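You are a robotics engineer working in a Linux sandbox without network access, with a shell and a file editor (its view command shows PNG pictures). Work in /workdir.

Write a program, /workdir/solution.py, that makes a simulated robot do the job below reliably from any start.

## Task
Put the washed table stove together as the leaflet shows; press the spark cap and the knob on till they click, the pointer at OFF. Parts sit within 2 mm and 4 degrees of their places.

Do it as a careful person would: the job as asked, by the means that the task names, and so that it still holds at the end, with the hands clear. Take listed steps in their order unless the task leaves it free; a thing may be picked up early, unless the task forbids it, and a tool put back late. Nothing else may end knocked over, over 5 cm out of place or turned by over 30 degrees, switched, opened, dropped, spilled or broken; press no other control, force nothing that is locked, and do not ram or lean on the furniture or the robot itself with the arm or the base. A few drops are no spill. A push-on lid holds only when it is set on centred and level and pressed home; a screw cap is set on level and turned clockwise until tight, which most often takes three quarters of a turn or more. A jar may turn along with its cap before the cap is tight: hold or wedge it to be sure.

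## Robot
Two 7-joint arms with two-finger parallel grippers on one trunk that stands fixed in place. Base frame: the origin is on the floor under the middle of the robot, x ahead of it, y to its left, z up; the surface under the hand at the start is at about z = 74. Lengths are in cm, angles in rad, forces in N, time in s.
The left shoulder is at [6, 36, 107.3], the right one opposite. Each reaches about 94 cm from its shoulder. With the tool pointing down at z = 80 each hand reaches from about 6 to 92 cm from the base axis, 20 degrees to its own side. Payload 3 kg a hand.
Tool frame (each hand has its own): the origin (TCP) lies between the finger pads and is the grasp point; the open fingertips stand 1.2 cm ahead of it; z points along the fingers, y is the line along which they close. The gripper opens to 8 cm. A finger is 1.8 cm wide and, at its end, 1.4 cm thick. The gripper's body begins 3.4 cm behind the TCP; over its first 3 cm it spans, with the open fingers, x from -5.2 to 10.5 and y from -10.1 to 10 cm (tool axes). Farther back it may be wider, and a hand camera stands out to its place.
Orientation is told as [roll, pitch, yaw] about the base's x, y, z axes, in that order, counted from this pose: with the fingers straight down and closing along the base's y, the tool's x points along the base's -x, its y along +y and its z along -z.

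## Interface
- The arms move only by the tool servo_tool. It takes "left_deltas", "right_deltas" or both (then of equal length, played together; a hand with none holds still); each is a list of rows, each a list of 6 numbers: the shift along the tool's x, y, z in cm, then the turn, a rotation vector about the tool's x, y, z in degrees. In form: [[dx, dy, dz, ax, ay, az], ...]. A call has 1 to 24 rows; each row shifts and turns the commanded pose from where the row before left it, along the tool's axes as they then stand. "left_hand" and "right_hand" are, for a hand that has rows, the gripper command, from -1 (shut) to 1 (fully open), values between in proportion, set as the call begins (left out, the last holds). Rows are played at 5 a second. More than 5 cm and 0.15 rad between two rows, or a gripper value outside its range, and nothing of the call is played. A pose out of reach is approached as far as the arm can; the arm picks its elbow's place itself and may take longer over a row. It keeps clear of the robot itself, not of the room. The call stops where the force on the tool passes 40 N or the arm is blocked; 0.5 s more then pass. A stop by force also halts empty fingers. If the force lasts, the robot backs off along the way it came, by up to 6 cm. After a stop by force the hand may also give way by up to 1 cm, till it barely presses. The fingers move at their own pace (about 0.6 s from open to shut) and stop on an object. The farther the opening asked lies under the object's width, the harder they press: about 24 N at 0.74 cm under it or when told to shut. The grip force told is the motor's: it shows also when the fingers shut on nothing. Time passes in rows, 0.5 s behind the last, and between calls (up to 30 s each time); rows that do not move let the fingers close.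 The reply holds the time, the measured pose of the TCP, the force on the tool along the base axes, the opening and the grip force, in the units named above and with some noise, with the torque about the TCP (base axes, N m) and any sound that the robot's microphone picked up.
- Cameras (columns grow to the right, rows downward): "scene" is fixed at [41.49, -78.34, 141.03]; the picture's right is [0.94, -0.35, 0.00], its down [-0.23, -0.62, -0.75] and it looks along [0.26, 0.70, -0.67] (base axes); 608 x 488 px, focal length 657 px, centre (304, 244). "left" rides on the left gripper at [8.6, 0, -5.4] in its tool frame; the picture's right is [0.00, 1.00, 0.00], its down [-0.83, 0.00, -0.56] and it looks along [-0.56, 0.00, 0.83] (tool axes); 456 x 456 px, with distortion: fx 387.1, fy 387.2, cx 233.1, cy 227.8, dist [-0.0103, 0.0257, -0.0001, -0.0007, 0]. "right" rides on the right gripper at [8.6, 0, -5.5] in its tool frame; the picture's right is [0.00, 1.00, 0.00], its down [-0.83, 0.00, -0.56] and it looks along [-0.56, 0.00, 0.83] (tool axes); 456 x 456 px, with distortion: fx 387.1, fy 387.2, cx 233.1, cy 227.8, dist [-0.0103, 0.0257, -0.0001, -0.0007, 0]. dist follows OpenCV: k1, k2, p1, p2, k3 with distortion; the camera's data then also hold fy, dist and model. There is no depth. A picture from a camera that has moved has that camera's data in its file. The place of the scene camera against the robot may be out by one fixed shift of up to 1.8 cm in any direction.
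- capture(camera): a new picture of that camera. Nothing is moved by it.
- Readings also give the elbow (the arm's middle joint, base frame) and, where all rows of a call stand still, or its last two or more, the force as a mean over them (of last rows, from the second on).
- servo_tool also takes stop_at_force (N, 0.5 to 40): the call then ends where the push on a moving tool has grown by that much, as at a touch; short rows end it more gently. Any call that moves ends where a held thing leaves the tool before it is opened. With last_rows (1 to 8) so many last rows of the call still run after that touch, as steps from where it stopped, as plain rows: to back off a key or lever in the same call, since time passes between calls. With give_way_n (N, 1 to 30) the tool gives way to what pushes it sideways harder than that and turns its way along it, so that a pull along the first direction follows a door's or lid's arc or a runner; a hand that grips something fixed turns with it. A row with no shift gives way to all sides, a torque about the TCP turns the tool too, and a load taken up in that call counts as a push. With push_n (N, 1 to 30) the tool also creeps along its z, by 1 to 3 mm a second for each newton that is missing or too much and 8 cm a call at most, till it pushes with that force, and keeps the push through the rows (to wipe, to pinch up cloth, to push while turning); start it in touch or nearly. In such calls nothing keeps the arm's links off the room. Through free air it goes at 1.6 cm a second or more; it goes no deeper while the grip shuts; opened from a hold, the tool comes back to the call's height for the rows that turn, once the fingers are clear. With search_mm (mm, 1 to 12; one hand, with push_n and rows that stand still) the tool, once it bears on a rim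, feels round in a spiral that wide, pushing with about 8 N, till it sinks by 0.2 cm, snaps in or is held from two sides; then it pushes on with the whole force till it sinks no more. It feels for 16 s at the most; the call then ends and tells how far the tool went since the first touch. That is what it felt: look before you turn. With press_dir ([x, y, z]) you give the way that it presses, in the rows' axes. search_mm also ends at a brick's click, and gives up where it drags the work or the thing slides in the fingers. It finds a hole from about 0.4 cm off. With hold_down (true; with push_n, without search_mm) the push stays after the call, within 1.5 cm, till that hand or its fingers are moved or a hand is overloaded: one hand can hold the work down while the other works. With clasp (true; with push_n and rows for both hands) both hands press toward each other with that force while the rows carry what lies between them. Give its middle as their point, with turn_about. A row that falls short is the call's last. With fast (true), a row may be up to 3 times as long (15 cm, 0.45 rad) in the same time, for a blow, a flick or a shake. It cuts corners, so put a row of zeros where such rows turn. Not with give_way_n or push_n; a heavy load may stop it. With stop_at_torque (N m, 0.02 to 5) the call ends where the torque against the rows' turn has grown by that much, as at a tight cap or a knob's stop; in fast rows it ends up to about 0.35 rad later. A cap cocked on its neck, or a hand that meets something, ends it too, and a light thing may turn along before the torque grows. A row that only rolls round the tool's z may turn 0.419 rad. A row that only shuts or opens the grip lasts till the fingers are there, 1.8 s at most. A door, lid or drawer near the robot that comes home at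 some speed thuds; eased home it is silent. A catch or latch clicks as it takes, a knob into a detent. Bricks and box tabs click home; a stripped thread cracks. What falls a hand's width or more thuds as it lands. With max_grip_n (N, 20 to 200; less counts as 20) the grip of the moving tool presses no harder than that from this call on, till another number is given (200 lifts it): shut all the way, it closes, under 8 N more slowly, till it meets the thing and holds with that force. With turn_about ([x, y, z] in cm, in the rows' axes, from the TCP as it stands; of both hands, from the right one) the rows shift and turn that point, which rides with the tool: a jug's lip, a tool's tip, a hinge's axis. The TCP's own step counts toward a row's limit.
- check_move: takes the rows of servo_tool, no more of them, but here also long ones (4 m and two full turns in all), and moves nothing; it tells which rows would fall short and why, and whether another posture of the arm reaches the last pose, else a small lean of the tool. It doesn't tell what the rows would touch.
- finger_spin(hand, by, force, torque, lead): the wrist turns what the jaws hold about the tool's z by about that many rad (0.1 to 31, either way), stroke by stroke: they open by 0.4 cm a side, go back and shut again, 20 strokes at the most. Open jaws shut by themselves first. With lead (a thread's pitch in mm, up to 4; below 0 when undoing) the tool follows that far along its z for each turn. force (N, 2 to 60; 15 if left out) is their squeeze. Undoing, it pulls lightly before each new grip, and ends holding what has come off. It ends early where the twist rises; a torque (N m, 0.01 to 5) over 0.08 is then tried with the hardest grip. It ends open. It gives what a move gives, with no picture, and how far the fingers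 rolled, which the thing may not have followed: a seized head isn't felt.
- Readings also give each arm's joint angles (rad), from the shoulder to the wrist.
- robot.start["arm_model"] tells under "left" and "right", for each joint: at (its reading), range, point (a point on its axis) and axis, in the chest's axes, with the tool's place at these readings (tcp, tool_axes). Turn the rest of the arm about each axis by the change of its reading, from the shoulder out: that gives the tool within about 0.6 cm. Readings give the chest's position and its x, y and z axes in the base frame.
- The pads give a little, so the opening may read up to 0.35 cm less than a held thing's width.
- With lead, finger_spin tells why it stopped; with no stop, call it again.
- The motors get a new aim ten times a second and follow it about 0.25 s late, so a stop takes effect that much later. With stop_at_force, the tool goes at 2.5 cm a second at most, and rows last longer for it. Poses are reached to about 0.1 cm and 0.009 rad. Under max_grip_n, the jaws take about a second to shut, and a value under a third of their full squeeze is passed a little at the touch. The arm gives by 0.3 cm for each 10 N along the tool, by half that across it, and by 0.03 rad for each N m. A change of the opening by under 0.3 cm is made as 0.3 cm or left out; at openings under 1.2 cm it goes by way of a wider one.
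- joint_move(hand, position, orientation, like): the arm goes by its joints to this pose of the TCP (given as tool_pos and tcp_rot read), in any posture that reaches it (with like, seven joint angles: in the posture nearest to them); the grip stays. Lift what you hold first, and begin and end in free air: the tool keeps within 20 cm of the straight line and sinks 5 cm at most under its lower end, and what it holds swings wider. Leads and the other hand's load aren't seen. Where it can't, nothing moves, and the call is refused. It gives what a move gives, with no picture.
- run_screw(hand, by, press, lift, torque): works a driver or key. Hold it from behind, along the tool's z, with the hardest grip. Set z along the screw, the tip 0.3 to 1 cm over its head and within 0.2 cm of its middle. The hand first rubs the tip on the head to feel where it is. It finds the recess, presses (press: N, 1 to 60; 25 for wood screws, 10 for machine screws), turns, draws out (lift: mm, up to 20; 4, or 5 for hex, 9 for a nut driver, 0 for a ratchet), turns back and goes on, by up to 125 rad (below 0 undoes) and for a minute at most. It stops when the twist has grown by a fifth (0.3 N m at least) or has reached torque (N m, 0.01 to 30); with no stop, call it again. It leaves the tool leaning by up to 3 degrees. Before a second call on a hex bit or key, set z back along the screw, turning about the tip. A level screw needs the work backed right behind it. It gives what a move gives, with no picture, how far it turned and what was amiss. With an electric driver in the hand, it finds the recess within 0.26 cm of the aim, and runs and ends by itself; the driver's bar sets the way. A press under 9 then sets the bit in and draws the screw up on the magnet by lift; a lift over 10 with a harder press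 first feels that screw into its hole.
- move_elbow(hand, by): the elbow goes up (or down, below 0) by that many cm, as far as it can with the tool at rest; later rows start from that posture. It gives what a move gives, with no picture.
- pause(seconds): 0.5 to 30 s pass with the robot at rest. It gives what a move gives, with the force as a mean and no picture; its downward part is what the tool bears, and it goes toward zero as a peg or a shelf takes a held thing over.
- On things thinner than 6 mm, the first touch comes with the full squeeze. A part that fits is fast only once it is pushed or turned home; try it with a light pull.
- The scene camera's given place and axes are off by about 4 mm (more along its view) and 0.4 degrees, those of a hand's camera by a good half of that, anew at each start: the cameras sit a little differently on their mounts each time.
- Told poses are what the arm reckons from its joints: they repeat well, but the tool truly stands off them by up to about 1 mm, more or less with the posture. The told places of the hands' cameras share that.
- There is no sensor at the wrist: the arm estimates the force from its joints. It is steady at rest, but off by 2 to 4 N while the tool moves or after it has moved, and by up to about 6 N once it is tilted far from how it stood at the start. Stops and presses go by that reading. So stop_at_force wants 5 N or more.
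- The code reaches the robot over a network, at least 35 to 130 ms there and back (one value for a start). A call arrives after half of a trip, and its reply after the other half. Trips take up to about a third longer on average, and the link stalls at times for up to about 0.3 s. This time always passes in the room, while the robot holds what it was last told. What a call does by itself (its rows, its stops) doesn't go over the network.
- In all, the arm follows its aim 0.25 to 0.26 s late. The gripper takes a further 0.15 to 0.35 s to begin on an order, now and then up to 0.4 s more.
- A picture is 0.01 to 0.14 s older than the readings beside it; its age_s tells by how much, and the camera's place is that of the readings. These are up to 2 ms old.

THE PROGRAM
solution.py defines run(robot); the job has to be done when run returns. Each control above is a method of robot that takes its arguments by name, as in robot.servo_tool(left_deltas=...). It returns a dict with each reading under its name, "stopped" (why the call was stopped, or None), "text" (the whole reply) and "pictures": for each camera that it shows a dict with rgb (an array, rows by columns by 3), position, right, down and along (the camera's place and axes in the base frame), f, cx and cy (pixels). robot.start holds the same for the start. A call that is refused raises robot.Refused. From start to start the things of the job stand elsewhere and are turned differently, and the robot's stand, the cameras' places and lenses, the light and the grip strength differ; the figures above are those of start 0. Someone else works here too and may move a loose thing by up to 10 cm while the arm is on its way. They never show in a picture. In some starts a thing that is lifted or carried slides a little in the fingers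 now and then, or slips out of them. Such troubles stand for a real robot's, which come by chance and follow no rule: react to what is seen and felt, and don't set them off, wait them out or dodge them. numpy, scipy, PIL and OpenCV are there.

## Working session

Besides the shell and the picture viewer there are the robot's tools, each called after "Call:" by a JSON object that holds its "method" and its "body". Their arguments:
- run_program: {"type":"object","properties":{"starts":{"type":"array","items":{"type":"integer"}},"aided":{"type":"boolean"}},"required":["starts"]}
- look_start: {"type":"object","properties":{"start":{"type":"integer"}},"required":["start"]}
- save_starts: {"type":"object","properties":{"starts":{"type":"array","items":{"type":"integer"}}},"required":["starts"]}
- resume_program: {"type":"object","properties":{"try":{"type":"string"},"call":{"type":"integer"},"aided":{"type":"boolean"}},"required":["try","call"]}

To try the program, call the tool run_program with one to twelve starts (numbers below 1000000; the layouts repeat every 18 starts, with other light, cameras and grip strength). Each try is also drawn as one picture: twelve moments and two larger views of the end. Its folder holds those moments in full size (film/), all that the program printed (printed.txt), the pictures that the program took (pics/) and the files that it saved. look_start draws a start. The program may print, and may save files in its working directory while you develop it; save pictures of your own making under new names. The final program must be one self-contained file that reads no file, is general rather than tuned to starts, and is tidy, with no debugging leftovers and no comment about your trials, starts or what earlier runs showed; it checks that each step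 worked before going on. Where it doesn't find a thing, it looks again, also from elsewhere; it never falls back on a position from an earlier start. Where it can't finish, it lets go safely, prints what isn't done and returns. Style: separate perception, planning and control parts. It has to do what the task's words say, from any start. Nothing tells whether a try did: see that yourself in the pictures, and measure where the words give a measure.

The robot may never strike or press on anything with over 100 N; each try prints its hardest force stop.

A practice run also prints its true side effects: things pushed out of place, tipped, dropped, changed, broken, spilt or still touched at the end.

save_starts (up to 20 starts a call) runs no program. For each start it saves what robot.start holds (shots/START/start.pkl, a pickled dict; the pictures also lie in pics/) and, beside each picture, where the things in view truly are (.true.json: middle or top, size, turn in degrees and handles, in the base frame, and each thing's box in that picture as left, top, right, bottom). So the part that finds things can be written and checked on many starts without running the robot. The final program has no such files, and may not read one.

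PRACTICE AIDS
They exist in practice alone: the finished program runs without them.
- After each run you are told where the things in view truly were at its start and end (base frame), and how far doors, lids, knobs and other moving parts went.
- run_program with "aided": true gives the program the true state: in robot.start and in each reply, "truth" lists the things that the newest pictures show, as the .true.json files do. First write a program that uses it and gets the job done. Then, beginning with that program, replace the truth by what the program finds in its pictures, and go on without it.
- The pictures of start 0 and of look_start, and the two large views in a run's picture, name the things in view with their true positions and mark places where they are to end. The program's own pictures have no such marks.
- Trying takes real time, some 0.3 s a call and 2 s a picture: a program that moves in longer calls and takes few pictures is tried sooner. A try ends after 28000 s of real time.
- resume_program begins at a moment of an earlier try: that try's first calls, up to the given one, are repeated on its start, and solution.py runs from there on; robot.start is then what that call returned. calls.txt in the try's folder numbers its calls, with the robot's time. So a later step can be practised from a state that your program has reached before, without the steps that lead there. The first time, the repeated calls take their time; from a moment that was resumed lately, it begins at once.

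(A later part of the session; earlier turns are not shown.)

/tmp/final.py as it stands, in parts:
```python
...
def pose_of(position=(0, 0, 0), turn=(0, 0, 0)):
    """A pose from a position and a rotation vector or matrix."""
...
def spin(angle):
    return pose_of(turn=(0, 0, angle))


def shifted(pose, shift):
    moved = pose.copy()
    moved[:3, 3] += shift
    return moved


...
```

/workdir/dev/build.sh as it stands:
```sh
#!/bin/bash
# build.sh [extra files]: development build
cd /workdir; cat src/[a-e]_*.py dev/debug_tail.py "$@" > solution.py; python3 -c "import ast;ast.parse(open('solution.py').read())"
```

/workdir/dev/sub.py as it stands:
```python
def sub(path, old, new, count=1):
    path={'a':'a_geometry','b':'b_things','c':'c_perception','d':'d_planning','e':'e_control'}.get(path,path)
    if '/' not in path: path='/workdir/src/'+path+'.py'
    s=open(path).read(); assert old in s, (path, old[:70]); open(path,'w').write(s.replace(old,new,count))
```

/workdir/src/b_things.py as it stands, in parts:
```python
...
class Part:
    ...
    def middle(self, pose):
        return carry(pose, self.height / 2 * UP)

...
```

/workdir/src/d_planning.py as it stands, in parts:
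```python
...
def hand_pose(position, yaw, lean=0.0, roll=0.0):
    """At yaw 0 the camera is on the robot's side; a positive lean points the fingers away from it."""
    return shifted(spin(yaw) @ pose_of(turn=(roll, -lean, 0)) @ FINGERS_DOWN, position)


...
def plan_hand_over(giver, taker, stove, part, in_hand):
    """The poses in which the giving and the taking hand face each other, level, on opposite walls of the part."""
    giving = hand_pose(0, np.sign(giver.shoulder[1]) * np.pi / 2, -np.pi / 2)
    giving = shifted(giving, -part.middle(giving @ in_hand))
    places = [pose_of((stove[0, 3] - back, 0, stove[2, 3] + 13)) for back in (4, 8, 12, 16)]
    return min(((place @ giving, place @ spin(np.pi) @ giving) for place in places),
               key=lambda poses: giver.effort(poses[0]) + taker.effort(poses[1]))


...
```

```bash
cd /workdir/dev && cat > p27.py <<'E'
from sub import sub
sub('d','''    giving = hand_pose(0, np.sign(giver.shoulder[1]) * np.pi / 2, -np.pi / 2)
    giving = shifted(giving, -part.middle(giving @ in_hand))
    places = [pose_of((stove[0, 3] - back, 0, stove[2, 3] + 13)) for back in (4, 8, 12, 16)]
    return min(((place @ giving, place @ spin(np.pi) @ giving) for place in places),
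''','''    side = np.sign(giver.shoulder[1])
    giving = pose_of(turn=(-side * np.pi / 2, 0, 0)) @ hand_pose(0, side * np.pi / 4)
    giving = shifted(giving, -part.middle(giving @ in_hand))
    taking = pose_of(turn=np.pi * giving[:3, 0]) @ giving
    places = [pose_of((stove[0, 3] - back, 0, stove[2, 3] + 14)) for back in (4, 8, 12, 16)]
    return min(((place @ giving, place @ taking) for place in places),
''')
E
python3 p27.py && python3 q7.py && cd .. && bash dev/build.sh dev/hook_over.py && cat dev/debug_tail.py dev/s1.py dev/s2.sh
```

```text
0 large crown right [57.44 -0.7  95.44] [52.56  0.7  90.56] 23.9 23.8 [True, True, True, True] [(array([63.56, 16.02, 75.45]), 0.0)]
0 flame ring left [52.67  0.84 90.67] [57.33 -0.84 95.33] 23.8 23.9 [True, True, True, True] [(array([ 70.02, -23.92,  75.4 ]), 0.0)]
3 large crown right [52.56 -0.7  90.56] [57.44  0.7  95.44] 23.8 23.9 [True, True, True, True] [(array([67.14, 25.38, 75.45]), 0.0)]
3 flame ring left [57.33  0.84 95.33] [52.67 -0.84 90.67] 23.9 23.8 [True, True, True, True] [(array([ 74.47, -18.8 ,  75.4 ]), 0.0)]
6 large crown right [47.56 -0.7  90.56] [52.44  0.7  95.44] 23.7 23.8 [True, True, True, True] [(array([ 51.84, -21.58,  75.45]), 0.0)]
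6 flame ring left [47.67  0.84 90.67] [52.33 -0.84 95.33] 23.7 23.8 [True, True, True, True] [(array([ 66.26, -18.81,  75.4 ]), 0.0)]
9 large crown right [47.56 -0.7  90.56] [52.44  0.7  95.44] 23.7 23.8 [True, True, True, True] [(array([ 65.38, -16.28,  75.45]), 0.0)]
9 flame ring left [52.33  0.84 95.33] [47.67 -0.84 90.67] 23.8 23.7 [True, True, True, True] [(array([ 69.26, -19.07,  75.4 ]), 0.0)]
12 large crown right [50.56 -0.7  90.56] [55.44  0.7  95.44] 23.8 23.9 [True, True, True, True] [(array([ 62.48, -11.22,  75.45]), 0.0)]
12 flame ring left [55.33  0.84 95.33] [50.67 -0.84 90.67] 23.9 23.8 [True, True, True, True] [(array([ 65.  , -11.78,  75.4 ]), 0.0)]
15 large crown right [52.44 -0.7  95.44] [47.56  0.7  90.56] 23.8 23.7 [True, True, True, True] [(array([62.82, 21.27, 75.45]), 0.0)]
15 flame ring left [47.67  0.84 90.67] [52.33 -0.84 95.33] 23.7 23.8 [True, True, True, True] [(array([58.8 , 17.73, 75.4 ]), 0.0)]


# ---- development only
import pickle as _pickle, time as _time, traceback as _tb
np.set_printoptions(precision=3, suppress=True, linewidth=200)
_state = dict(n=0, truth={}, t=0, log=[], calls=0)
def note(*words):
    with open('notes.txt', 'a') as f:
        print(f"[{_state['t']:.0f}s c{_state['calls']} p{_state['n'] - 1}]", *[round(float(w), 3) if isinstance(w, (float, np.floating)) else w for w in words], file=f)
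_picture = Arm.picture
def _saving_picture(self, data=None):
    if data is None:
        rep = self.robot.capture(camera=self.side); data = rep["pictures"][self.side]; _state['calls'] += 1
        for t in rep.get("truth", []): _state['truth'][t['name']] = t
    p = _picture(self, data)
    ok, png = cv2.imencode('.png', data['rgb'])
    _pickle.dump(dict(data={k: v for k, v in data.items() if k != 'rgb'}, png=png, tool=p.tool, opening=self.opening, mount=self.mount_error, side=self.side, truth=dict(_state['truth'])), open(f"p{_state['n']:03d}.pkl", 'wb'))
    _state['n'] += 1
    return p
Arm.picture = _saving_picture
_read0 = Arm._read
def _read1(self, reply):
    _read0(self, reply); _state['t'] = reply['time_s']; _state['calls'] += reply is not self.robot.start
    for t in reply.get("truth", []): _state['truth'][t['name']] = t
    _state['log'].append(dict(t=reply['time_s'], call=_state['calls'], side=self.side, pose=self.pose, opening=self.opening, force=reply[self.side + '_ft_force'], grip=reply[self.side + '_grasp_force'], joints=reply.get(self.side + '_joint angles'), truth={t['name']: t for t in reply.get('truth', [])}))
    heard = [l for l in reply['text'].splitlines() if 'heard' in l]
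    if reply.get('stopped') or heard: note('  reply', self.side, self.pose[:3, 3], reply[self.side + '_ft_force'], self.opening, (reply.get('stopped') or '')[:160], heard)
Arm._read = _read1
_run0 = run
def run(robot):
    try: _run0(robot)
    except Exception: print(_tb.format_exc()[-900:])
    _pickle.dump(_state['log'], open('log.pkl', 'wb'))
"""summary of runs: notable notes, moved things, final truth"""
import sys,glob,pickle,re,os,numpy as np
Z={'blue spill dish':79.7,'burner body':80.5,'small brass crown':82.0,'small flame disc':83.0,'large brass crown':81.4,'black flame ring':82.1,'pan support':82.0,'chrome bezel':79.3,'red spark cap':80.1,'stove knob':80.9}
for d in sorted(glob.glob(f'/workdir/runs/{sys.argv[1]}*')):
    print('==',os.path.basename(d),open(d+'/printed.txt').read().strip()[-200:].replace('\n',' / '))
    L=open(d+'/notes.txt').read().splitlines() if os.path.exists(d+'/notes.txt') else []
    prev=''; last={}
    for l in L:
        m=re.match(r'\[(.*?)\] +(\w+) ?(.*)',l); 
        if not m: continue
        w,r=m.group(2),m.group(3); show=False
        nums=[float(x) for x in re.findall(r'-?\d+\.\d*(?:e-?\d+)?',r)]
        if w in('spotted','lost','route','draw','eased','tipped','unwind','putback','wall') or (w=='stove' and 'again' in r): show=True
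        if w=='set' and ('False' in r or np.hypot(*nums[:2])>0.09): show=True
        if w=='faults' and re.search('perched|turned',r): show=True
        if w=='standing' and nums[4]<0.55: show=True
        if w=='held' and (nums[6]<0.6 or nums[-1]>nums[6]+0.07): show=True
        if w=='calibrated' and nums[6]<0.65: show=True
        if w=='stove' and 'again' not in r and (nums[4]<0.45 or np.hypot(*nums[:2])>0.15): show=True
        if w=='reply' and ('thud' in r or ('stopped' in r and 'as was asked' not in r) or max(abs(x) for x in nums[3:6])>36): show=True
        if w=='seated':
            name=r.split(' [')[0]; last[name]=(np.hypot(*nums[:2]),nums[3],nums[4])
            if nums[4]<0.5: show=True
        if show: print('  ',re.sub(r' +',' ',l)[:190])
    print('   last seen:',' '.join(f"{k.split()[-1]}:{v[0]:.2f}"+(f"/{np.degrees((v[1]+np.pi/4)%(np.pi/2)-np.pi/4):.1f}" if k in('knob','pan support') else '') for k,v in last.items()),L[-1][:16] if L else '')
    if os.path.exists(d+'/log.pkl'):
        T={}
        for e in pickle.load(open(d+'/log.pkl','rb')):
            for n,t in e['truth'].items():
                c=np.array(t['centre'])
                if n in T and (n in Z or 'stove' in n) and abs(c[2]-T[n][2])<0.2 and np.linalg.norm(c-T[n])>1.5 and (c[2]<77.6 or n=='stove leaflet'): print('   moved',n,T[n],c,'call',e['call'])
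                T[n]=c
#!/bin/bash
for d in runs/$1*; do echo == $d; grep -E "SABO|TIPPED|TRUTH|UNFIN|putback|askew|dropped|rival|spotted|draw|eased|route|lost|thud" $d/notes.txt | sed -e 's/np.float64//g; s/array//g; s/  */ /g; s/\(\.[0-9][0-9]\)[0-9]*/\1/g' | cut -c1-${2:-170} | tail -${3:-40}; done
```

Call:
{"method": "run_program", "body": {"starts": [244,245], "aided": true}}

```text
start 244: the program ran to its end; ended at 797 s after 321 calls; force stops 0; side effects: none; picture: runs/039_start244/film.png
truly, at the start (base frame, cm): blue spill dish middle [64.9, -8.9, 74.7], turned -90.0 degrees; burner body middle [44.1, -7.4, 75.4], turned 47.0 degrees; small brass crown middle [45.7, 31.9, 75.0], turned 83.0 degrees; small flame disc middle [43.1, 38.4, 74.6], turned -156.0 degrees; large brass crown middle [49.7, -22.1, 74.7], turned 31.0 degrees; black flame ring middle [53.1, 47.5, 74.5], turned -10.0 degrees; pan support middle [60.4, 32.2, 77.0], turned 2.0 degrees; chrome bezel middle [64.3, -24.6, 74.3], turned -91.0 degrees; stove knob middle [71.4, -24.6, 75.1], turned 47.0 degrees; red spark cap middle [49.1, 39.1, 74.8], turned -85.0 degrees; table stove middle [58.5, 11.0, 77.5], turned -90.0 degrees; sweets plate middle [51.8, -50.0, 74.8], turned 90.0 degrees; stove leaflet middle [81.4, 5.3, 88.7], turned -89.0 degrees; press handle middle [49.8, 59.3, 74.8], turned -180.0 degrees
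truly, at the end (base frame, cm): blue spill dish middle [61.0, 11.1, 79.7], turned -90.0 degrees; burner body middle [61.0, 11.0, 80.5], turned 107.0 degrees; small brass crown middle [61.0, 10.9, 82.0], turned 113.0 degrees; small flame disc middle [61.0, 10.9, 83.0], turned -172.0 degrees; large brass crown middle [60.9, 11.0, 81.4], turned 84.0 degrees; black flame ring middle [61.0, 11.1, 82.1], turned -83.0 degrees; pan support middle [60.4, 32.2, 77.0], turned 2.0 degrees; chrome bezel middle [64.3, -24.6, 74.3], turned -91.0 degrees; stove knob middle [71.4, -24.6, 75.1], turned 47.0 degrees; red spark cap middle [49.1, 39.1, 74.8], turned -85.0 degrees; steel katori bowl middle [37.8, -43.5, 75.4], turned 90.0 degrees; steel katori bowl middle [37.8, -54.5, 75.4], turned 90.0 degrees; coconut cham-cham middle [51.8, -47.2, 75.5], turned -180.0 degrees; table stove middle [58.5, 11.0, 77.5], turned -90.0 degrees; coconut cham-cham middle [51.8, -52.7, 75.5], turned -180.0 degrees; sweets plate middle [51.8, -50.0, 74.8], turned 90.0 degrees
Stopped: enough
Not done: flame disc (off centre); pan support (not fitted); bezel (not fitted); spark cap (not fitted); knob (not fitted)

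start 245: the program ran to its end; ended at 735 s after 332 calls; force stops 0; side effects: none; picture: runs/039_start245/film.png
truly, at the start (base frame, cm): blue spill dish middle [73.8, -14.5, 74.7], turned -86.0 degrees; burner body middle [58.8, -12.0, 75.4], turned 128.0 degrees; small brass crown middle [65.2, 30.3, 75.0], turned 155.0 degrees; small flame disc middle [52.6, 21.6, 74.6], turned -14.0 degrees; large brass crown middle [61.1, -28.4, 74.7], turned 86.0 degrees; black flame ring middle [59.8, 40.4, 74.5], turned -20.0 degrees; pan support middle [78.9, 31.4, 77.0], turned 84.0 degrees; chrome bezel middle [76.7, -32.4, 74.3], turned -36.0 degrees; stove knob middle [93.6, -28.5, 75.1], turned -112.0 degrees; red spark cap middle [60.7, 22.4, 74.8], turned 148.0 degrees; stove leaflet middle [90.5, -0.7, 88.7], turned -91.0 degrees; table stove middle [68.5, 6.0, 77.5], turned -90.0 degrees; steel katori bowl middle [47.8, -48.5, 75.4], turned 90.0 degrees
truly, at the end (base frame, cm): blue spill dish middle [71.0, 6.0, 79.7], turned -86.0 degrees; burner body middle [71.0, 6.0, 80.5], turned 128.0 degrees; small brass crown middle [71.0, 6.1, 82.0], turned 156.0 degrees; small flame disc middle [71.1, 6.0, 83.0], turned -12.0 degrees; large brass crown middle [71.0, 6.0, 81.4], turned 169.0 degrees; black flame ring middle [71.0, 6.0, 82.1], turned -36.0 degrees; pan support middle [78.9, 31.4, 77.0], turned 84.0 degrees; chrome bezel middle [76.7, -32.4, 74.3], turned -36.0 degrees; stove knob middle [93.6, -28.5, 75.1], turned -112.0 degrees; red spark cap middle [60.7, 22.4, 74.8], turned 148.0 degrees; steel katori bowl middle [47.8, -48.5, 75.4], turned 90.0 degrees; table stove middle [68.5, 6.0, 77.5], turned -90.0 degrees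; steel katori bowl middle [47.8, -59.5, 75.4], turned 90.0 degrees; coconut cham-cham middle [61.8, -52.2, 75.5], turned -180.0 degrees; sweets plate middle [61.8, -55.0, 74.8], turned 90.0 degrees; coconut cham-cham middle [61.8, -57.7, 75.5], turned -180.0 degrees
Stopped: enough
Not done: pan support (not fitted); bezel (not fitted); spark cap (not fitted); knob (not fitted)
```

```bash
cd /workdir && for d in runs/039*; do echo == $d; grep -E "SABO|TIPPED|wall grip|hand-over|putback|dropped|spotted|draw|eased|route|lost|thud|unwind|reply|faults (flame|large)" $d/notes.txt | sed -e 's/np.float64//g; s/array//g; s/  */ /g; s/\(\.[0-9][0-9]\)[0-9]*/\1/g' | cut -c1-210 | tail -50; done
```

```text
== runs/039_start244
[192s c103 p27] faults flame disc {'not fitted'}
[223s c122 p31] faults flame disc set()
[223s c122 p31] SABOTAGE large crown ('right', (([-0., 0., 0.]), (2.22e-16)))
[250s c131 p32] wall grip 1.48
[276s c141 p32] hand-over large crown [-0.09 0.04 0.06] [-0.13 0.02 -0.06 ] 1.48
[306s c149 p32] putback large crown [ 63.33 -11.82 75.54] (([ 0.00, 0.00, -0. ]), (-0.52)) [ 0.01 0.04 -0.02]
[332s c159 p34] dropped large crown [65.07 -8.91 74.82] 0.00:0.77 [65.06 -8.91 74.82] 0.00:0.77 [65.04 -8.92 74.87] 0.01:0.73 4
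[332s c159 p34] TIPPED large crown [65.07 -8.91 74.82] 0.0 [{'name': 'large brass crown', 'centre': [65.0, -8.9, 74.8], 'size': [8.4, 8.4, 1.5], 'yaw': -61.0, 'tilt': 180, 'foot_top_z': [74.0, 75.6]}]
[332s c159 p34] faults large crown {'not fitted'}
[357s c165 p35] faults large crown {'not fitted'}
[415s c185 p36] hand-over large crown [ 0.11 -0.01 0.04] [-0.04 -0.01 -0.04] 1.54
[427s c188 p36] unwind left [ 38.09 45.06 101.87] [0.43, -0.79, -0.70, 2.77, -0.54, 1.09, 0.16]
[435s c191 p36] unwind right [ 37.93 -44.96 101.93] [-2.51, 0.94, 2.26, 2.75, -0.72, 1.21, 0.31]
[460s c197 p36] putback large crown [ 63.42 -11.79 75.52] (([ 0.00, 0.00, -0. ]), (-0.52)) [-0.01 0.03 0.04]
[463s c199 p36] faults large crown {'not fitted'}
[485s c207 p38] dropped large crown [65.09 -8.84 74.82] 0.00:0.79 [65.09 -8.84 74.82] 0.00:0.78 [65.09 -8.83 74.81] 0.01:0.74 4
[485s c207 p38] faults large crown {'not fitted'}
[533s c228 p42] faults large crown set()
[533s c228 p42] SABOTAGE flame ring ('left', (([-0., 0., 0.]), (0.26)))
[550s c236 p43] wall grip 2.16
[578s c246 p43] hand-over flame ring [ 0.23 -0.12 -0.08] [ 0.08 -0.04 0.01] 2.16
[608s c255 p43] putback flame ring [61.84 -8.23 75.40] (([-0.00, 0. , 0. ]), (1.30)) [-0.04 0.07 0.06]
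[618s c262 p45] dropped flame ring [64.58 -9.10 74.63] 0.00:0.51 1
[618s c262 p45] TIPPED flame ring [64.95 -9.05 74.64] 3.13 [{'name': 'black flame ring', 'centre': [65.0, -9.1, 74.6], 'size': [8.8, 8.8, 1.1], 'yaw': 98.0, 'tilt': 180, 'foot_top_z': [74.1, 75.2]}]
[618s c262 p45] faults flame ring {'not fitted'}
[690s c280 p46] hand-over flame ring [-0.01 -0.24 0.15] [-0.01 -0.05 -0.00] 2.14
[718s c288 p46] putback flame ring [ 63.54 -11.88 75.74] (([ 0.00, 0.01, -0. ]), (-0.52)) [-0.02 -0.00 -0.05]
[722s c290 p46] faults flame ring {'not fitted'}
[743s c298 p48] dropped flame ring [65.13 -9.13 74.63] 0.00:0.68 [65.13 -9.13 74.63] 0.00:0.68 [65.13 -9.14 74.66] 0.02:0.64 4
[743s c298 p48] faults flame ring {'not fitted'}
[791s c318 p52] faults flame ring set()
== runs/039_start245
[197s c105 p27] faults flame disc {'not fitted'}
[208s c109 p28] faults flame disc {'not fitted'}
[213s c112 p29] spotted flame disc [54.68 29.40 74.66] True
[213s c112 p29] faults flame disc {'not fitted'}
[246s c132 p33] faults flame disc set()
[246s c132 p33] SABOTAGE large crown ('right', (([-0., 0., 0.]), (-2.22e-16)))
[274s c142 p34] wall grip 1.52
[300s c152 p34] hand-over large crown [-0.03 0.09 -0.00] [-0.07 0.1 -0.01] 1.54
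[331s c161 p34] putback large crown [62.76 27.88 75.53] (([ 0.00, 0.00, -0. ]), (-0.78)) [ 0.00 -0.00 0.07]
[343s c168 p36] dropped large crown [65.20 30.30 74.80] 0.00:0.82 [65.20 30.30 74.80] 0.00:0.82 [65.24 30.30 74.74 ] 0.01:0.77 4
[343s c168 p36] TIPPED large crown [65.20 30.30 74.80] 0.0 [{'name': 'large brass crown', 'centre': [65.2, 30.3, 74.7], 'size': [8.4, 8.4, 1.5], 'yaw': -133.0, 'tilt': 180, 'foot_top_z': [74.0, 75.5]}]
[343s c168 p36] faults large crown {'not fitted'}
[354s c172 p37] faults large crown {'not fitted'}
[391s c190 p38] hand-over large crown [-0.04 0.07 0.11] [-0.08 -0.06 0.03] 1.52
[422s c199 p38] putback large crown [ 71.01 -12.90 75.61] (([-0.00, 0.00, 0. ]), (1.04)) [0.03 0.01 0.18]
[426s c201 p38] faults large crown {'not fitted'}
[433s c206 p40] dropped large crown [ 74.05 -14.67 74.80] 0.00:0.83 [ 74.05 -14.67 74.80] 0.00:0.82 [ 74.07 -14.67 74.77] 0.01:0.78 4
[433s c206 p40] faults large crown {'not fitted'}
[473s c229 p44] faults large crown set()
[473s c229 p44] SABOTAGE flame ring ('left', (([-0., 0., 0.]), (0.0)))
[501s c239 p45] wall grip 2.16
[531s c249 p45] hand-over flame ring [ 0.13 -0.05 0.07] [ 0.02 -0.04 -0.01 ] 2.14
[556s c256 p45] putback flame ring [ 74.05 -18.10 75.44] (([ 0. , -0.00, 0. ]), (0.0)) [-0.09 -0.00 0.01]
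[567s c263 p47] dropped flame ring [ 73.96 -14.88 74.61] 0.00:0.52 [ 73.79 -14.95 74.61] 0.00:0.42 2
[567s c263 p47] TIPPED flame ring [ 74.02 -14.86 74.55] 3.13 [{'name': 'black flame ring', 'centre': [74.0, -14.8, 74.5], 'size': [8.8, 8.8, 1.1], 'yaw': 20.0, 'tilt': 180, 'foot_top_z': [74.0, 75.1]}]
[567s c263 p47] faults flame ring {'not fitted'}
[639s c281 p48] hand-over flame ring [ 0.00 -0.05 0.16] [ 0.08 0.05 -0.02] 2.16
[666s c289 p48] putback flame ring [60.09 37.23 75.50] (([ 0. , -0.00, 0. ]), (1.11e-16)) [ 0.09 -0.01 0.05]
[670s c291 p48] faults flame ring {'not fitted'}
[677s c296 p50] dropped flame ring [60.16 40.55 74.61] 0.00:0.89 [60.16 40.55 74.61] 0.00:0.89 [60.21 40.56 74.51] 0.00:0.85 4
[677s c296 p50] faults flame ring {'not fitted'}
[713s c315 p54] faults flame ring {'off centre'}
[724s c322 p54] reply left [70.97 5.88 83.96] [-1.1, -0.9, 1.0] 5.28 stopped in row 8 (left hand): the force on the tool changed by as much as was asked; the commanded pose now lies on the row's line, as far al
[728s c327 p54] eased flame ring [ 0.00 0.13 -0. ] [0.01 0.13 0.10]
[729s c329 p55] faults flame ring set()
```

View /workdir/runs/039_start244/film.png

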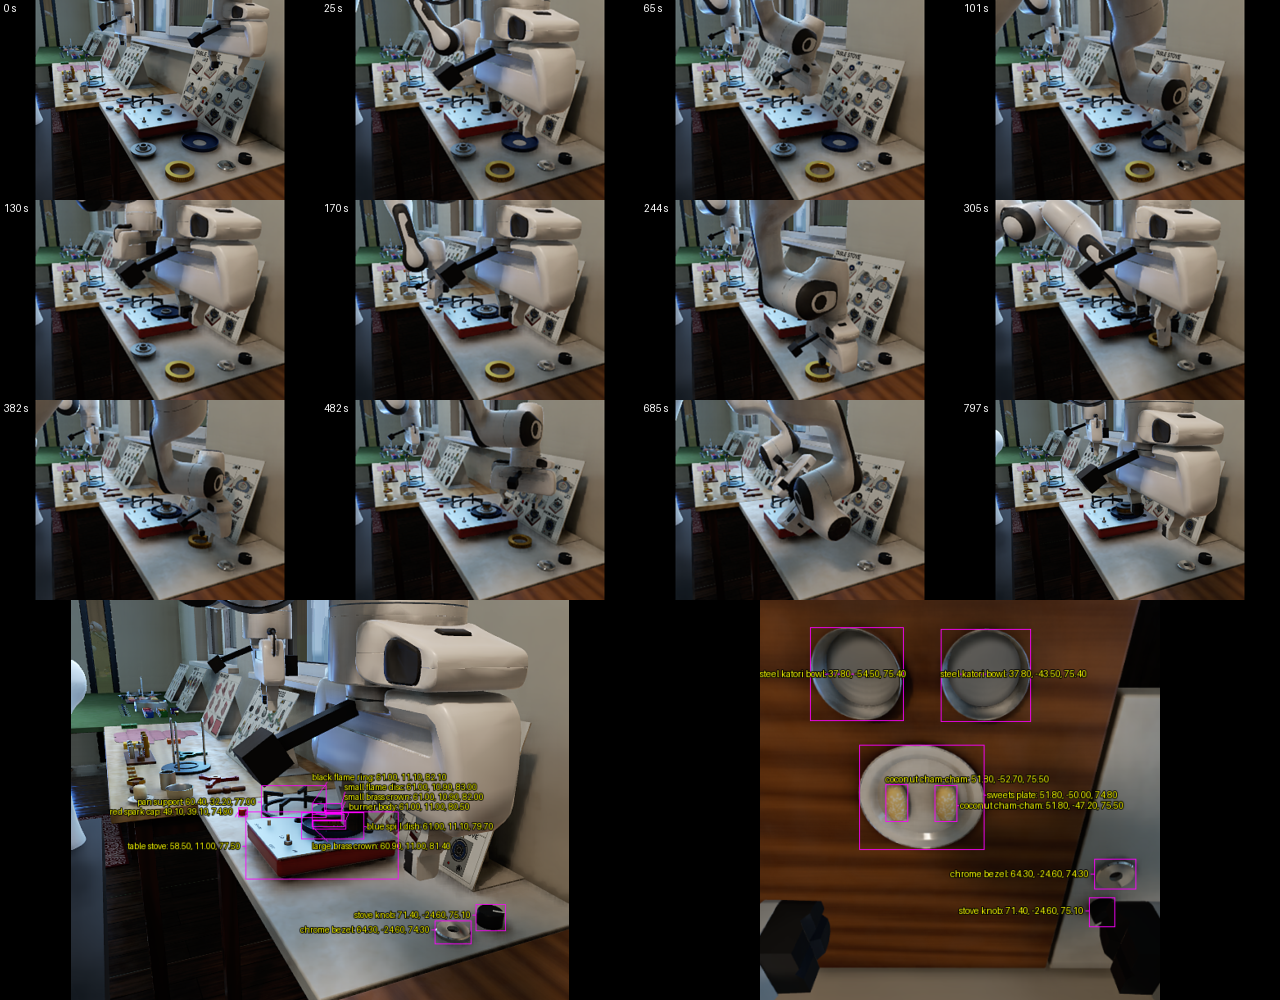

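```bash
cd /workdir && cp -r src src_bak27 && bash dev/build.sh dev/hook_slip.py
```

```text
(no output)
```

Call:
{"method": "run_program", "body": {"starts": [235,238,240,242,248,249], "aided": true}}

```text
start 235: the program ran to its end; ended at 1247 s after 537 calls; force stops 0; side effects: none; picture: runs/040_start235/film.png
truly, at the start (base frame, cm): blue spill dish middle [65.4, -9.4, 74.7], turned -96.0 degrees; burner body middle [46.2, -7.7, 75.4], turned -87.0 degrees; small brass crown middle [45.2, 25.3, 75.0], turned -92.0 degrees; small flame disc middle [59.5, 47.0, 74.6], turned 96.0 degrees; large brass crown middle [47.5, -27.9, 74.7], turned -67.0 degrees; black flame ring middle [50.6, 36.5, 74.5], turned -34.0 degrees; pan support middle [73.9, 36.3, 77.0], turned 9.0 degrees; chrome bezel middle [48.2, -18.1, 74.3], turned 88.0 degrees; stove knob middle [67.9, -22.8, 75.1], turned 119.0 degrees; red spark cap middle [51.4, 25.4, 74.8], turned -157.0 degrees; table stove middle [58.5, 11.0, 77.5], turned -90.0 degrees; steel katori bowl middle [37.8, -43.5, 75.4], turned 90.0 degrees; coconut cham-cham middle [51.8, -47.3, 75.5], turned -180.0 degrees; sweets plate middle [51.8, -50.0, 74.8], turned 90.0 degrees; coconut cham-cham middle [51.8, -52.8, 75.5], turned -180.0 degrees; press handle middle [49.8, 59.3, 74.8], turned -180.0 degrees
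truly, at the end (base frame, cm): blue spill dish middle [60.9, 11.0, 79.7], turned -126.0 degrees; burner body middle [61.0, 10.9, 80.5], turned -25.0 degrees; small brass crown middle [61.1, 11.0, 82.0], turned -14.0 degrees; small flame disc middle [61.1, 11.0, 83.0], turned 153.0 degrees; large brass crown middle [61.0, 11.0, 81.4], turned 26.0 degrees; black flame ring middle [61.0, 11.1, 82.1], turned 133.0 degrees; pan support middle [61.0, 11.0, 82.0], turned 0.0 degrees; chrome bezel middle [49.2, 5.8, 79.3], turned 47.0 degrees; stove knob middle [49.2, 5.8, 80.9], turned -90.0 degrees; red spark cap middle [49.0, 16.8, 80.1], turned -112.0 degrees; steel katori bowl middle [37.8, -43.5, 75.4], turned 90.0 degrees; steel katori bowl middle [37.8, -54.5, 75.4], turned 90.0 degrees; table stove middle [58.5, 11.0, 77.5], turned -90.0 degrees; coconut cham-cham middle [51.8, -47.3, 75.5], turned -180.0 degrees; coconut cham-cham middle [51.8, -52.8, 75.5], turned -180.0 degrees; sweets plate middle [51.8, -50.0, 74.8], turned 90.0 degrees
The stove is put together.

start 238: the program ran to its end; ended at 1355 s after 535 calls; force stops 0; side effects: none; picture: runs/040_start238/film.png
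truly, at the start (base frame, cm): blue spill dish middle [73.1, -19.9, 74.7], turned -90.0 degrees; burner body middle [57.1, -16.7, 75.4], turned 157.0 degrees; small brass crown middle [60.2, 37.0, 75.0], turned 60.0 degrees; small flame disc middle [58.8, 15.9, 74.6], turned -95.0 degrees; large brass crown middle [58.6, -32.1, 74.7], turned 151.0 degrees; black flame ring middle [56.5, 28.5, 74.5], turned 89.0 degrees; pan support middle [74.9, 23.4, 77.0], turned -90.0 degrees; chrome bezel middle [72.0, -39.6, 74.3], turned -84.0 degrees; stove knob middle [81.8, -32.7, 75.1], turned -34.0 degrees; red spark cap middle [76.3, 34.8, 74.8], turned -112.0 degrees; table stove middle [68.5, 1.0, 77.5], turned -90.0 degrees; steel katori bowl middle [47.8, -53.5, 75.4], turned 90.0 degrees; stove leaflet middle [91.8, -4.5, 88.7], turned -89.0 degrees
truly, at the end (base frame, cm): blue spill dish middle [71.0, 1.1, 79.7], turned -89.0 degrees; burner body middle [71.0, 1.0, 80.5], turned 138.0 degrees; small brass crown middle [71.0, 1.0, 82.0], turned -24.0 degrees; small flame disc middle [71.1, 1.0, 83.0], turned 10.0 degrees; large brass crown middle [71.0, 0.9, 81.4], turned 172.0 degrees; black flame ring middle [70.9, 0.9, 82.1], turned -161.0 degrees; pan support middle [71.0, 1.0, 82.0], turned -180.0 degrees; chrome bezel middle [59.2, -4.2, 79.3], turned -11.0 degrees; stove knob middle [59.2, -4.2, 80.9], turned -90.0 degrees; red spark cap middle [59.0, 6.8, 80.1], turned -173.0 degrees; table stove middle [68.5, 1.0, 77.5], turned -90.0 degrees; steel katori bowl middle [47.8, -53.5, 75.4], turned 90.0 degrees; steel katori bowl middle [47.8, -64.5, 75.4], turned 90.0 degrees; coconut cham-cham middle [61.8, -57.3, 75.5], turned -180.0 degrees; stove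 leaflet middle [91.8, -4.5, 88.7], turned -89.0 degrees; sweets plate middle [61.8, -60.0, 74.8], turned 90.0 degrees
The stove is put together.

start 240: the program ran to its end; ended at 1607 s after 631 calls; force stops 0; side effects: none; picture: runs/040_start240/film.png
truly, at the start (base frame, cm): blue spill dish middle [68.9, -20.8, 74.7], turned -97.0 degrees; burner body middle [54.6, -19.4, 75.4], turned -68.0 degrees; small brass crown middle [56.8, 18.5, 75.0], turned -86.0 degrees; small flame disc middle [50.2, 16.7, 74.6], turned -138.0 degrees; large brass crown middle [52.6, -32.6, 74.7], turned -69.0 degrees; black flame ring middle [54.5, 28.7, 74.5], turned -73.0 degrees; pan support middle [73.2, 26.7, 77.0], turned -14.0 degrees; chrome bezel middle [63.2, -39.5, 74.3], turned -144.0 degrees; stove knob middle [73.7, -35.2, 75.1], turned 82.0 degrees; red spark cap middle [46.6, 0.6, 74.8], turned 19.0 degrees; table stove middle [63.5, 1.0, 77.5], turned -90.0 degrees; steel katori bowl middle [42.8, -53.5, 75.4], turned 90.0 degrees; sweets plate middle [56.8, -60.0, 74.8], turned 90.0 degrees; stove leaflet middle [85.0, -10.3, 88.7], turned -89.0 degrees; press handle middle [54.8, 49.3, 74.8], turned -180.0 degrees
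truly, at the end (base frame, cm): blue spill dish middle [66.0, 1.0, 79.7], turned -97.0 degrees; burner body middle [66.0, 1.0, 80.5], turned -9.0 degrees; small brass crown middle [66.1, 1.0, 82.0], turned 22.0 degrees; small flame disc middle [66.0, 1.0, 83.0], turned -103.0 degrees; large brass crown middle [66.1, 0.9, 81.4], turned -10.0 degrees; black flame ring middle [66.0, 1.0, 82.1], turned -45.0 degrees; pan support middle [66.1, 1.0, 82.0], turned -90.0 degrees; chrome bezel middle [54.1, -4.2, 79.3], turned -114.0 degrees; stove knob middle [54.2, -4.2, 80.9], turned -90.0 degrees; red spark cap middle [54.0, 6.8, 80.1], turned -33.0 degrees; steel katori bowl middle [42.8, -53.5, 75.4], turned 90.0 degrees; table stove middle [63.5, 1.0, 77.5], turned -90.0 degrees; steel katori bowl middle [42.8, -64.5, 75.4], turned 90.0 degrees; coconut cham-cham middle [56.8, -57.2, 75.5], turned -180.0 degrees; sweets plate middle [56.8, -60.0, 74.8], turned 90.0 degrees; coconut cham-cham middle [56.8, -62.7, 75.5], turned -180.0 degrees
The stove is put together.

start 242: the program ran to its end; ended at 790 s after 272 calls; force stops 0; side effects: none; picture: runs/040_start242/film.png
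truly, at the start (base frame, cm): blue spill dish middle [58.6, -3.0, 74.7], turned -93.0 degrees; burner body middle [44.4, -2.8, 75.4], turned -85.0 degrees; small brass crown middle [69.6, 37.8, 75.0], turned -21.0 degrees; small flame disc middle [40.7, 35.3, 74.6], turned -124.0 degrees; large brass crown middle [40.4, -23.0, 74.7], turned -68.0 degrees; black flame ring middle [43.4, 56.4, 74.5], turned -166.0 degrees; pan support middle [56.6, 38.8, 77.0], turned -85.0 degrees; chrome bezel middle [40.8, -12.5, 74.3], turned 151.0 degrees; stove knob middle [61.3, -15.5, 75.1], turned -85.0 degrees; red spark cap middle [63.6, 51.8, 74.8], turned -173.0 degrees; stove leaflet middle [76.4, 8.0, 88.7], turned -90.0 degrees; table stove middle [53.5, 16.0, 77.5], turned -90.0 degrees; coconut cham-cham middle [46.8, -42.2, 75.5], turned -180.0 degrees
truly, at the end (base frame, cm): blue spill dish middle [55.9, 16.1, 79.7], turned -82.0 degrees; burner body middle [56.0, 16.1, 80.5], turned -25.0 degrees; small brass crown middle [59.1, -2.8, 75.7], turned -60.0 degrees; small flame disc middle [40.7, 35.3, 74.6], turned -124.0 degrees; large brass crown middle [40.4, -23.0, 74.7], turned -68.0 degrees; black flame ring middle [43.4, 56.4, 74.5], turned -166.0 degrees; pan support middle [56.6, 38.8, 77.0], turned -85.0 degrees; chrome bezel middle [40.8, -12.5, 74.3], turned 151.0 degrees; stove knob middle [61.3, -15.5, 75.1], turned -85.0 degrees; red spark cap middle [63.6, 51.8, 74.8], turned -173.0 degrees; steel katori bowl middle [32.8, -49.5, 75.4], turned 90.0 degrees; coconut cham-cham middle [46.8, -42.2, 75.5], turned -180.0 degrees; coconut cham-cham middle [46.8, -47.7, 75.5], turned -180.0 degrees; steel katori bowl middle [32.8, -38.5, 75.4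], turned 90.0 degrees; sweets plate middle [46.8, -45.0, 74.8], turned 90.0 degrees; table stove middle [53.5, 16.0, 77.5], turned -90.0 degrees
Stopped: the small crown does not go home
Not done: small crown (not fitted); flame disc (not fitted); large crown (not fitted); flame ring (not fitted); pan support (not fitted); bezel (not fitted); spark cap (not fitted); knob (not fitted)

start 248: the program ran to its end; ended at 1489 s after 603 calls; force stops 0; side effects: none; picture: runs/040_start248/film.png
truly, at the start (base frame, cm): blue spill dish middle [71.1, -16.5, 74.7], turned -91.0 degrees; burner body middle [51.4, -10.6, 75.4], turned -87.0 degrees; small brass crown middle [54.7, 27.4, 75.0], turned -88.0 degrees; small flame disc middle [66.3, 23.5, 74.6], turned -101.0 degrees; black flame ring middle [58.7, 36.7, 74.5], turned -155.0 degrees; pan support middle [81.0, 31.8, 77.0], turned 80.0 degrees; chrome bezel middle [56.5, -34.9, 74.3], turned -118.0 degrees; stove knob middle [60.4, -25.4, 75.1], turned 178.0 degrees; red spark cap middle [57.9, 22.3, 74.8], turned -26.0 degrees; table stove middle [63.5, 6.0, 77.5], turned -90.0 degrees; stove leaflet middle [86.3, -2.1, 88.7], turned -92.0 degrees; coconut cham-cham middle [56.8, -52.2, 75.5], turned -180.0 degrees; press handle middle [54.8, 54.3, 74.8], turned -180.0 degrees; sweets plate middle [56.8, -55.0, 74.8], turned 90.0 degrees; steel katori bowl middle [42.8, -48.5, 75.4], turned 90.0 degrees; coconut cham-cham middle [56.8, -57.7, 75.5], turned -180.0 degrees
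truly, at the end (base frame, cm): blue spill dish middle [66.1, 6.1, 79.7], turned -63.0 degrees; burner body middle [66.0, 6.0, 80.5], turned -129.0 degrees; small brass crown middle [66.1, 6.1, 82.0], turned 90.0 degrees; small flame disc middle [66.0, 6.1, 83.0], turned -10.0 degrees; large brass crown middle [66.1, 5.9, 81.4], turned 157.0 degrees; black flame ring middle [66.0, 6.0, 82.1], turned 42.0 degrees; pan support middle [66.0, 6.1, 82.0], turned 0.0 degrees; chrome bezel middle [54.2, 0.7, 79.3], turned -88.0 degrees; stove knob middle [54.2, 0.8, 80.9], turned -89.0 degrees; red spark cap middle [54.0, 11.8, 80.1], turned 20.0 degrees; steel katori bowl middle [42.8, -48.5, 75.4], turned 90.0 degrees; table stove middle [63.5, 6.0, 77.5], turned -90.0 degrees; steel katori bowl middle [42.8, -59.5, 75.4], turned 90.0 degrees; coconut cham-cham middle [56.8, -52.2, 75.5], turned -180.0 degrees; sweets plate middle [56.8, -55.0, 74.8], turned 90.0 degrees; coconut cham-cham middle [56.8, -57.7, 75.5], turned -180.0 degrees
The stove is put together.

start 249: the program ran to its end; ended at 1105 s after 538 calls; force stops 0; side effects: none; picture: runs/040_start249/film.png
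truly, at the start (base frame, cm): blue spill dish middle [69.1, -23.5, 74.7], turned -87.0 degrees; burner body middle [51.7, -21.4, 75.4], turned -94.0 degrees; small brass crown middle [62.1, 17.9, 75.0], turned -87.0 degrees; small flame disc middle [52.9, 12.9, 74.6], turned -135.0 degrees; large brass crown middle [54.4, -39.2, 74.7], turned -141.0 degrees; black flame ring middle [58.1, 30.3, 74.5], turned 76.0 degrees; pan support middle [77.6, 22.6, 77.0], turned -146.0 degrees; chrome bezel middle [67.2, -36.2, 74.3], turned 168.0 degrees; stove knob middle [75.2, -39.7, 75.1], turned 25.0 degrees; red spark cap middle [55.9, 21.7, 74.8], turned -90.0 degrees; table stove middle [63.5, -4.0, 77.5], turned -90.0 degrees; steel noodle bowl middle [41.8, 45.3, 75.4], turned -90.0 degrees; stove leaflet middle [86.4, -12.0, 88.7], turned -90.0 degrees
truly, at the end (base frame, cm): blue spill dish middle [65.9, -4.0, 79.7], turned -86.0 degrees; burner body middle [66.0, -3.9, 80.5], turned -90.0 degrees; small brass crown middle [66.0, -4.0, 82.0], turned -162.0 degrees; small flame disc middle [66.0, -4.0, 83.0], turned -72.0 degrees; large brass crown middle [66.0, -4.0, 81.4], turned -125.0 degrees; black flame ring middle [66.0, -3.9, 82.1], turned -12.0 degrees; pan support middle [66.0, -4.0, 82.0], turned -180.0 degrees; chrome bezel middle [54.2, -9.2, 79.3], turned 26.0 degrees; stove knob middle [54.2, -9.2, 80.9], turned -90.0 degrees; red spark cap middle [54.0, 1.8, 80.1], turned -126.0 degrees; steel noodle bowl middle [41.8, 45.3, 75.4], turned -90.0 degrees; table stove middle [63.5, -4.0, 77.5], turned -90.0 degrees; press handle middle [54.8, 44.3, 74.8], turned -180.0 degrees; stove leaflet middle [86.4, -12.0, 88.7], turned -90.0 degrees
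The stove is put together.
```

```bash
cd /workdir && d=runs/040_start242; sed -e 's/np.float64//g; s/array//g; s/  */ /g; s/\(\.[0-9][0-9]\)[0-9]*/\1/g' $d/notes.txt | cut -c1-190 | awk '/SABOTAGE release small/{f=1} f' | head -70
```

```text
[209s c111 p28] SABOTAGE release small crown 0.49 [ 6.77 10.97 8.55]
[215s c115 p28] lost small crown [62.86 26.91 88.61] 0.0
[215s c115 p28] faults small crown {'not fitted'}
[223s c120 p30] dropped small crown [65.78 33.25 75.73] 1.57:0.70 [65.78 33.25 75.73] 1.57:0.70 [65.72 33.23 75.85] 1.57:0.67 4
[223s c120 p30] TRUTH small crown ([65.7, 33.1, 75.7], 90) got (([65.78, 33.25, 75.73]), 90) 9.5
[223s c120 p30] faults small crown {'not fitted'}
[223s c120 p30] plan small crown left (([ 0.03, 0.16, -0. ]), (-0.19))
[241s c124 p31] standing small crown [65.33 32.32 75.71] 1.12 0.80 85
[249s c128 p31] grip small crown [0.02 0.02 0.00] 1.96
[261s c133 p31] putback small crown [59.08 -2.80 76.35] (([0., 0., 0.]), (-1.04)) [0.00 0.02 0.03]
[265s c135 p31] faults small crown {'not fitted'}
[284s c142 p33] dropped small crown [59.11 -2.87 75.73] 1.57:0.67 [59.11 -2.87 75.73] 1.57:0.67 [59.13 -2.86 75.67] 1.56:0.64 4
[284s c142 p33] TRUTH small crown ([59.1, -2.8, 75.7], 90) got (([59.11, -2.87 , 75.73]), 90) 5.3
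[284s c142 p33] faults small crown {'not fitted'}
[284s c142 p33] plan small crown left (([-0.00, 0.00, 0. ]), (-2.61))
[312s c148 p34] standing small crown [58.27 -3.25 75.73] 0.50 0.16 20
[312s c148 p34] faults small crown {'not fitted'}
[334s c155 p36] dropped small crown [59.11 -2.87 75.73] 1.57:0.66 [59.11 -2.86 75.73] 1.57:0.66 [59.11 -2.86 75.76] 1.55:0.62 4
[334s c155 p36] TRUTH small crown ([59.1, -2.8, 75.7], 90) got (([59.11, -2.87 , 75.73]), 90) 5.5
[334s c155 p36] faults small crown {'not fitted'}
[334s c155 p36] plan small crown left (([-0.00, 0.00, 0. ]), (-2.61))
[361s c160 p37] standing small crown [58.23 -3.22 75.73] 0.47 0.06 12
[361s c160 p37] faults small crown {'not fitted'}
[382s c167 p39] dropped small crown [59.11 -2.88 75.73] 1.57:0.65 [59.11 -2.88 75.73] 1.57:0.65 [59.10 -2.88 75.76] 1.56:0.61 4
[382s c167 p39] TRUTH small crown ([59.1, -2.8, 75.7], 90) got (([59.11, -2.88, 75.73]), 90) 5.6
[382s c167 p39] faults small crown {'not fitted'}
[382s c167 p39] plan small crown left (([-0.00, 0.00, 0. ]), (-2.61))
[408s c172 p40] standing small crown [58.26 -3.24 75.73] 0.52 0.06 12
[408s c172 p40] faults small crown {'not fitted'}
[429s c179 p42] dropped small crown [59.11 -2.88 75.73] 1.57:0.69 [59.11 -2.88 75.73] 1.57:0.69 [59.12 -2.87 75.73 ] 1.57:0.63 4
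[429s c179 p42] TRUTH small crown ([59.1, -2.8, 75.7], 90) got (([59.11, -2.88 , 75.73]), 90) 5.9
[429s c179 p42] faults small crown {'not fitted'}
[429s c179 p42] plan small crown left (([-0.00, 0.00, 0. ]), (-2.61))
[457s c184 p43] standing small crown [58.28 -3.40 75.73] 0.63 0.02 8
[457s c184 p43] faults small crown {'not fitted'}
[479s c191 p45] dropped small crown [59.12 -2.86 75.73] 1.57:0.69 [59.12 -2.86 75.73] 1.57:0.69 [59.14 -2.85 75.69] 1.56:0.64 4
[479s c191 p45] TRUTH small crown ([59.1, -2.8, 75.7], 90) got (([59.12, -2.86, 75.73]), 90) 5.7
[479s c191 p45] faults small crown {'not fitted'}
[479s c191 p45] plan small crown left (([-0.00, 0.00, 0. ]), (-2.62))
[505s c196 p46] standing small crown [58.26 -3.27 75.73] 0.52 0.00 6
[505s c196 p46] faults small crown {'not fitted'}
[526s c203 p48] dropped small crown [59.12 -2.88 75.73] 1.57:0.69 [59.12 -2.87 75.73] 1.57:0.69 [59.11 -2.88 75.76] 1.56:0.65 4
[526s c203 p48] TRUTH small crown ([59.1, -2.8, 75.7], 90) got (([59.12, -2.88 , 75.73]), 90) 6.0
[526s c203 p48] faults small crown {'not fitted'}
[526s c203 p48] plan small crown left (([-0.00, 0.00, 0. ]), (-2.61))
[539s c205 p48] unwind right [ 38.28 -44.82 102.17] [2.21, 0.76, -2.48, 2.76, 0.49, 1.08, -0.67]
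[558s c209 p49] standing small crown [58.32 -3.40 75.73] 0.66 0.00 5
[558s c209 p49] faults small crown {'not fitted'}
[579s c216 p51] dropped small crown [59.10 -2.88 75.73] 1.57:0.67 [59.10 -2.88 75.73] 1.57:0.67 [59.13 -2.87 75.69] 1.56:0.63 4
[579s c216 p51] TRUTH small crown ([59.1, -2.8, 75.7], 90) got (([59.10, -2.88, 75.73]), 90) 6.0
[579s c216 p51] faults small crown {'not fitted'}
[579s c216 p51] plan small crown left (([-0.00, 0.00, 0. ]), (-2.61))
[606s c221 p52] standing small crown [58.24 -3.38 75.73] 0.52 0.0 0
[606s c221 p52] faults small crown {'not fitted'}
[627s c228 p54] dropped small crown [59.12 -2.87 75.73] 1.57:0.67 [59.12 -2.87 75.73] 1.57:0.67 [59.14 -2.86 75.68] 1.56:0.63 4
[627s c228 p54] TRUTH small crown ([59.1, -2.8, 75.7], 90) got (([59.12, -2.87, 75.73]), 90) 5.5
[627s c228 p54] faults small crown {'not fitted'}
[627s c228 p54] plan small crown left (([-0.00, 0.00, 0. ]), (-2.61))
[653s c233 p55] standing small crown [58.25 -3.36 75.73] 0.52 0.0 0
[653s c233 p55] faults small crown {'not fitted'}
[674s c240 p57] dropped small crown [59.11 -2.86 75.73] 1.57:0.65 [59.11 -2.86 75.73] 1.57:0.65 [59.11 -2.85 75.75] 1.56:0.61 4
[674s c240 p57] TRUTH small crown ([59.1, -2.8, 75.7], 90) got (([59.11, -2.86, 75.73]), 90) 5.5
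[674s c240 p57] faults small crown {'not fitted'}
[674s c240 p57] plan small crown left (([-0.00, 0.00, 0. ]), (-2.61))
[702s c245 p58] standing small crown [58.25 -3.36 75.73] 0.52 0.0 0
[702s c245 p58] faults small crown {'not fitted'}
[710s c247 p58] route failed left True [ 38.37 45.37 101.04] [ 38. 45.01 102. ] [-0.32, -0.59, 0.04, 2.80, 0.03, 0.93, -0.31]
[726s c255 p60] dropped small crown [59.11 -2.86 75.73] 1.57:0.65 [59.11 -2.86 75.73] 1.57:0.65 [59.13 -2.86 75.7 ] 1.56:0.60 4
[726s c255 p60] TRUTH small crown ([59.1, -2.8, 75.7], 90) got (([59.11, -2.86, 75.73]), 90) 5.5
[726s c255 p60] faults small crown {'not fitted'}
```

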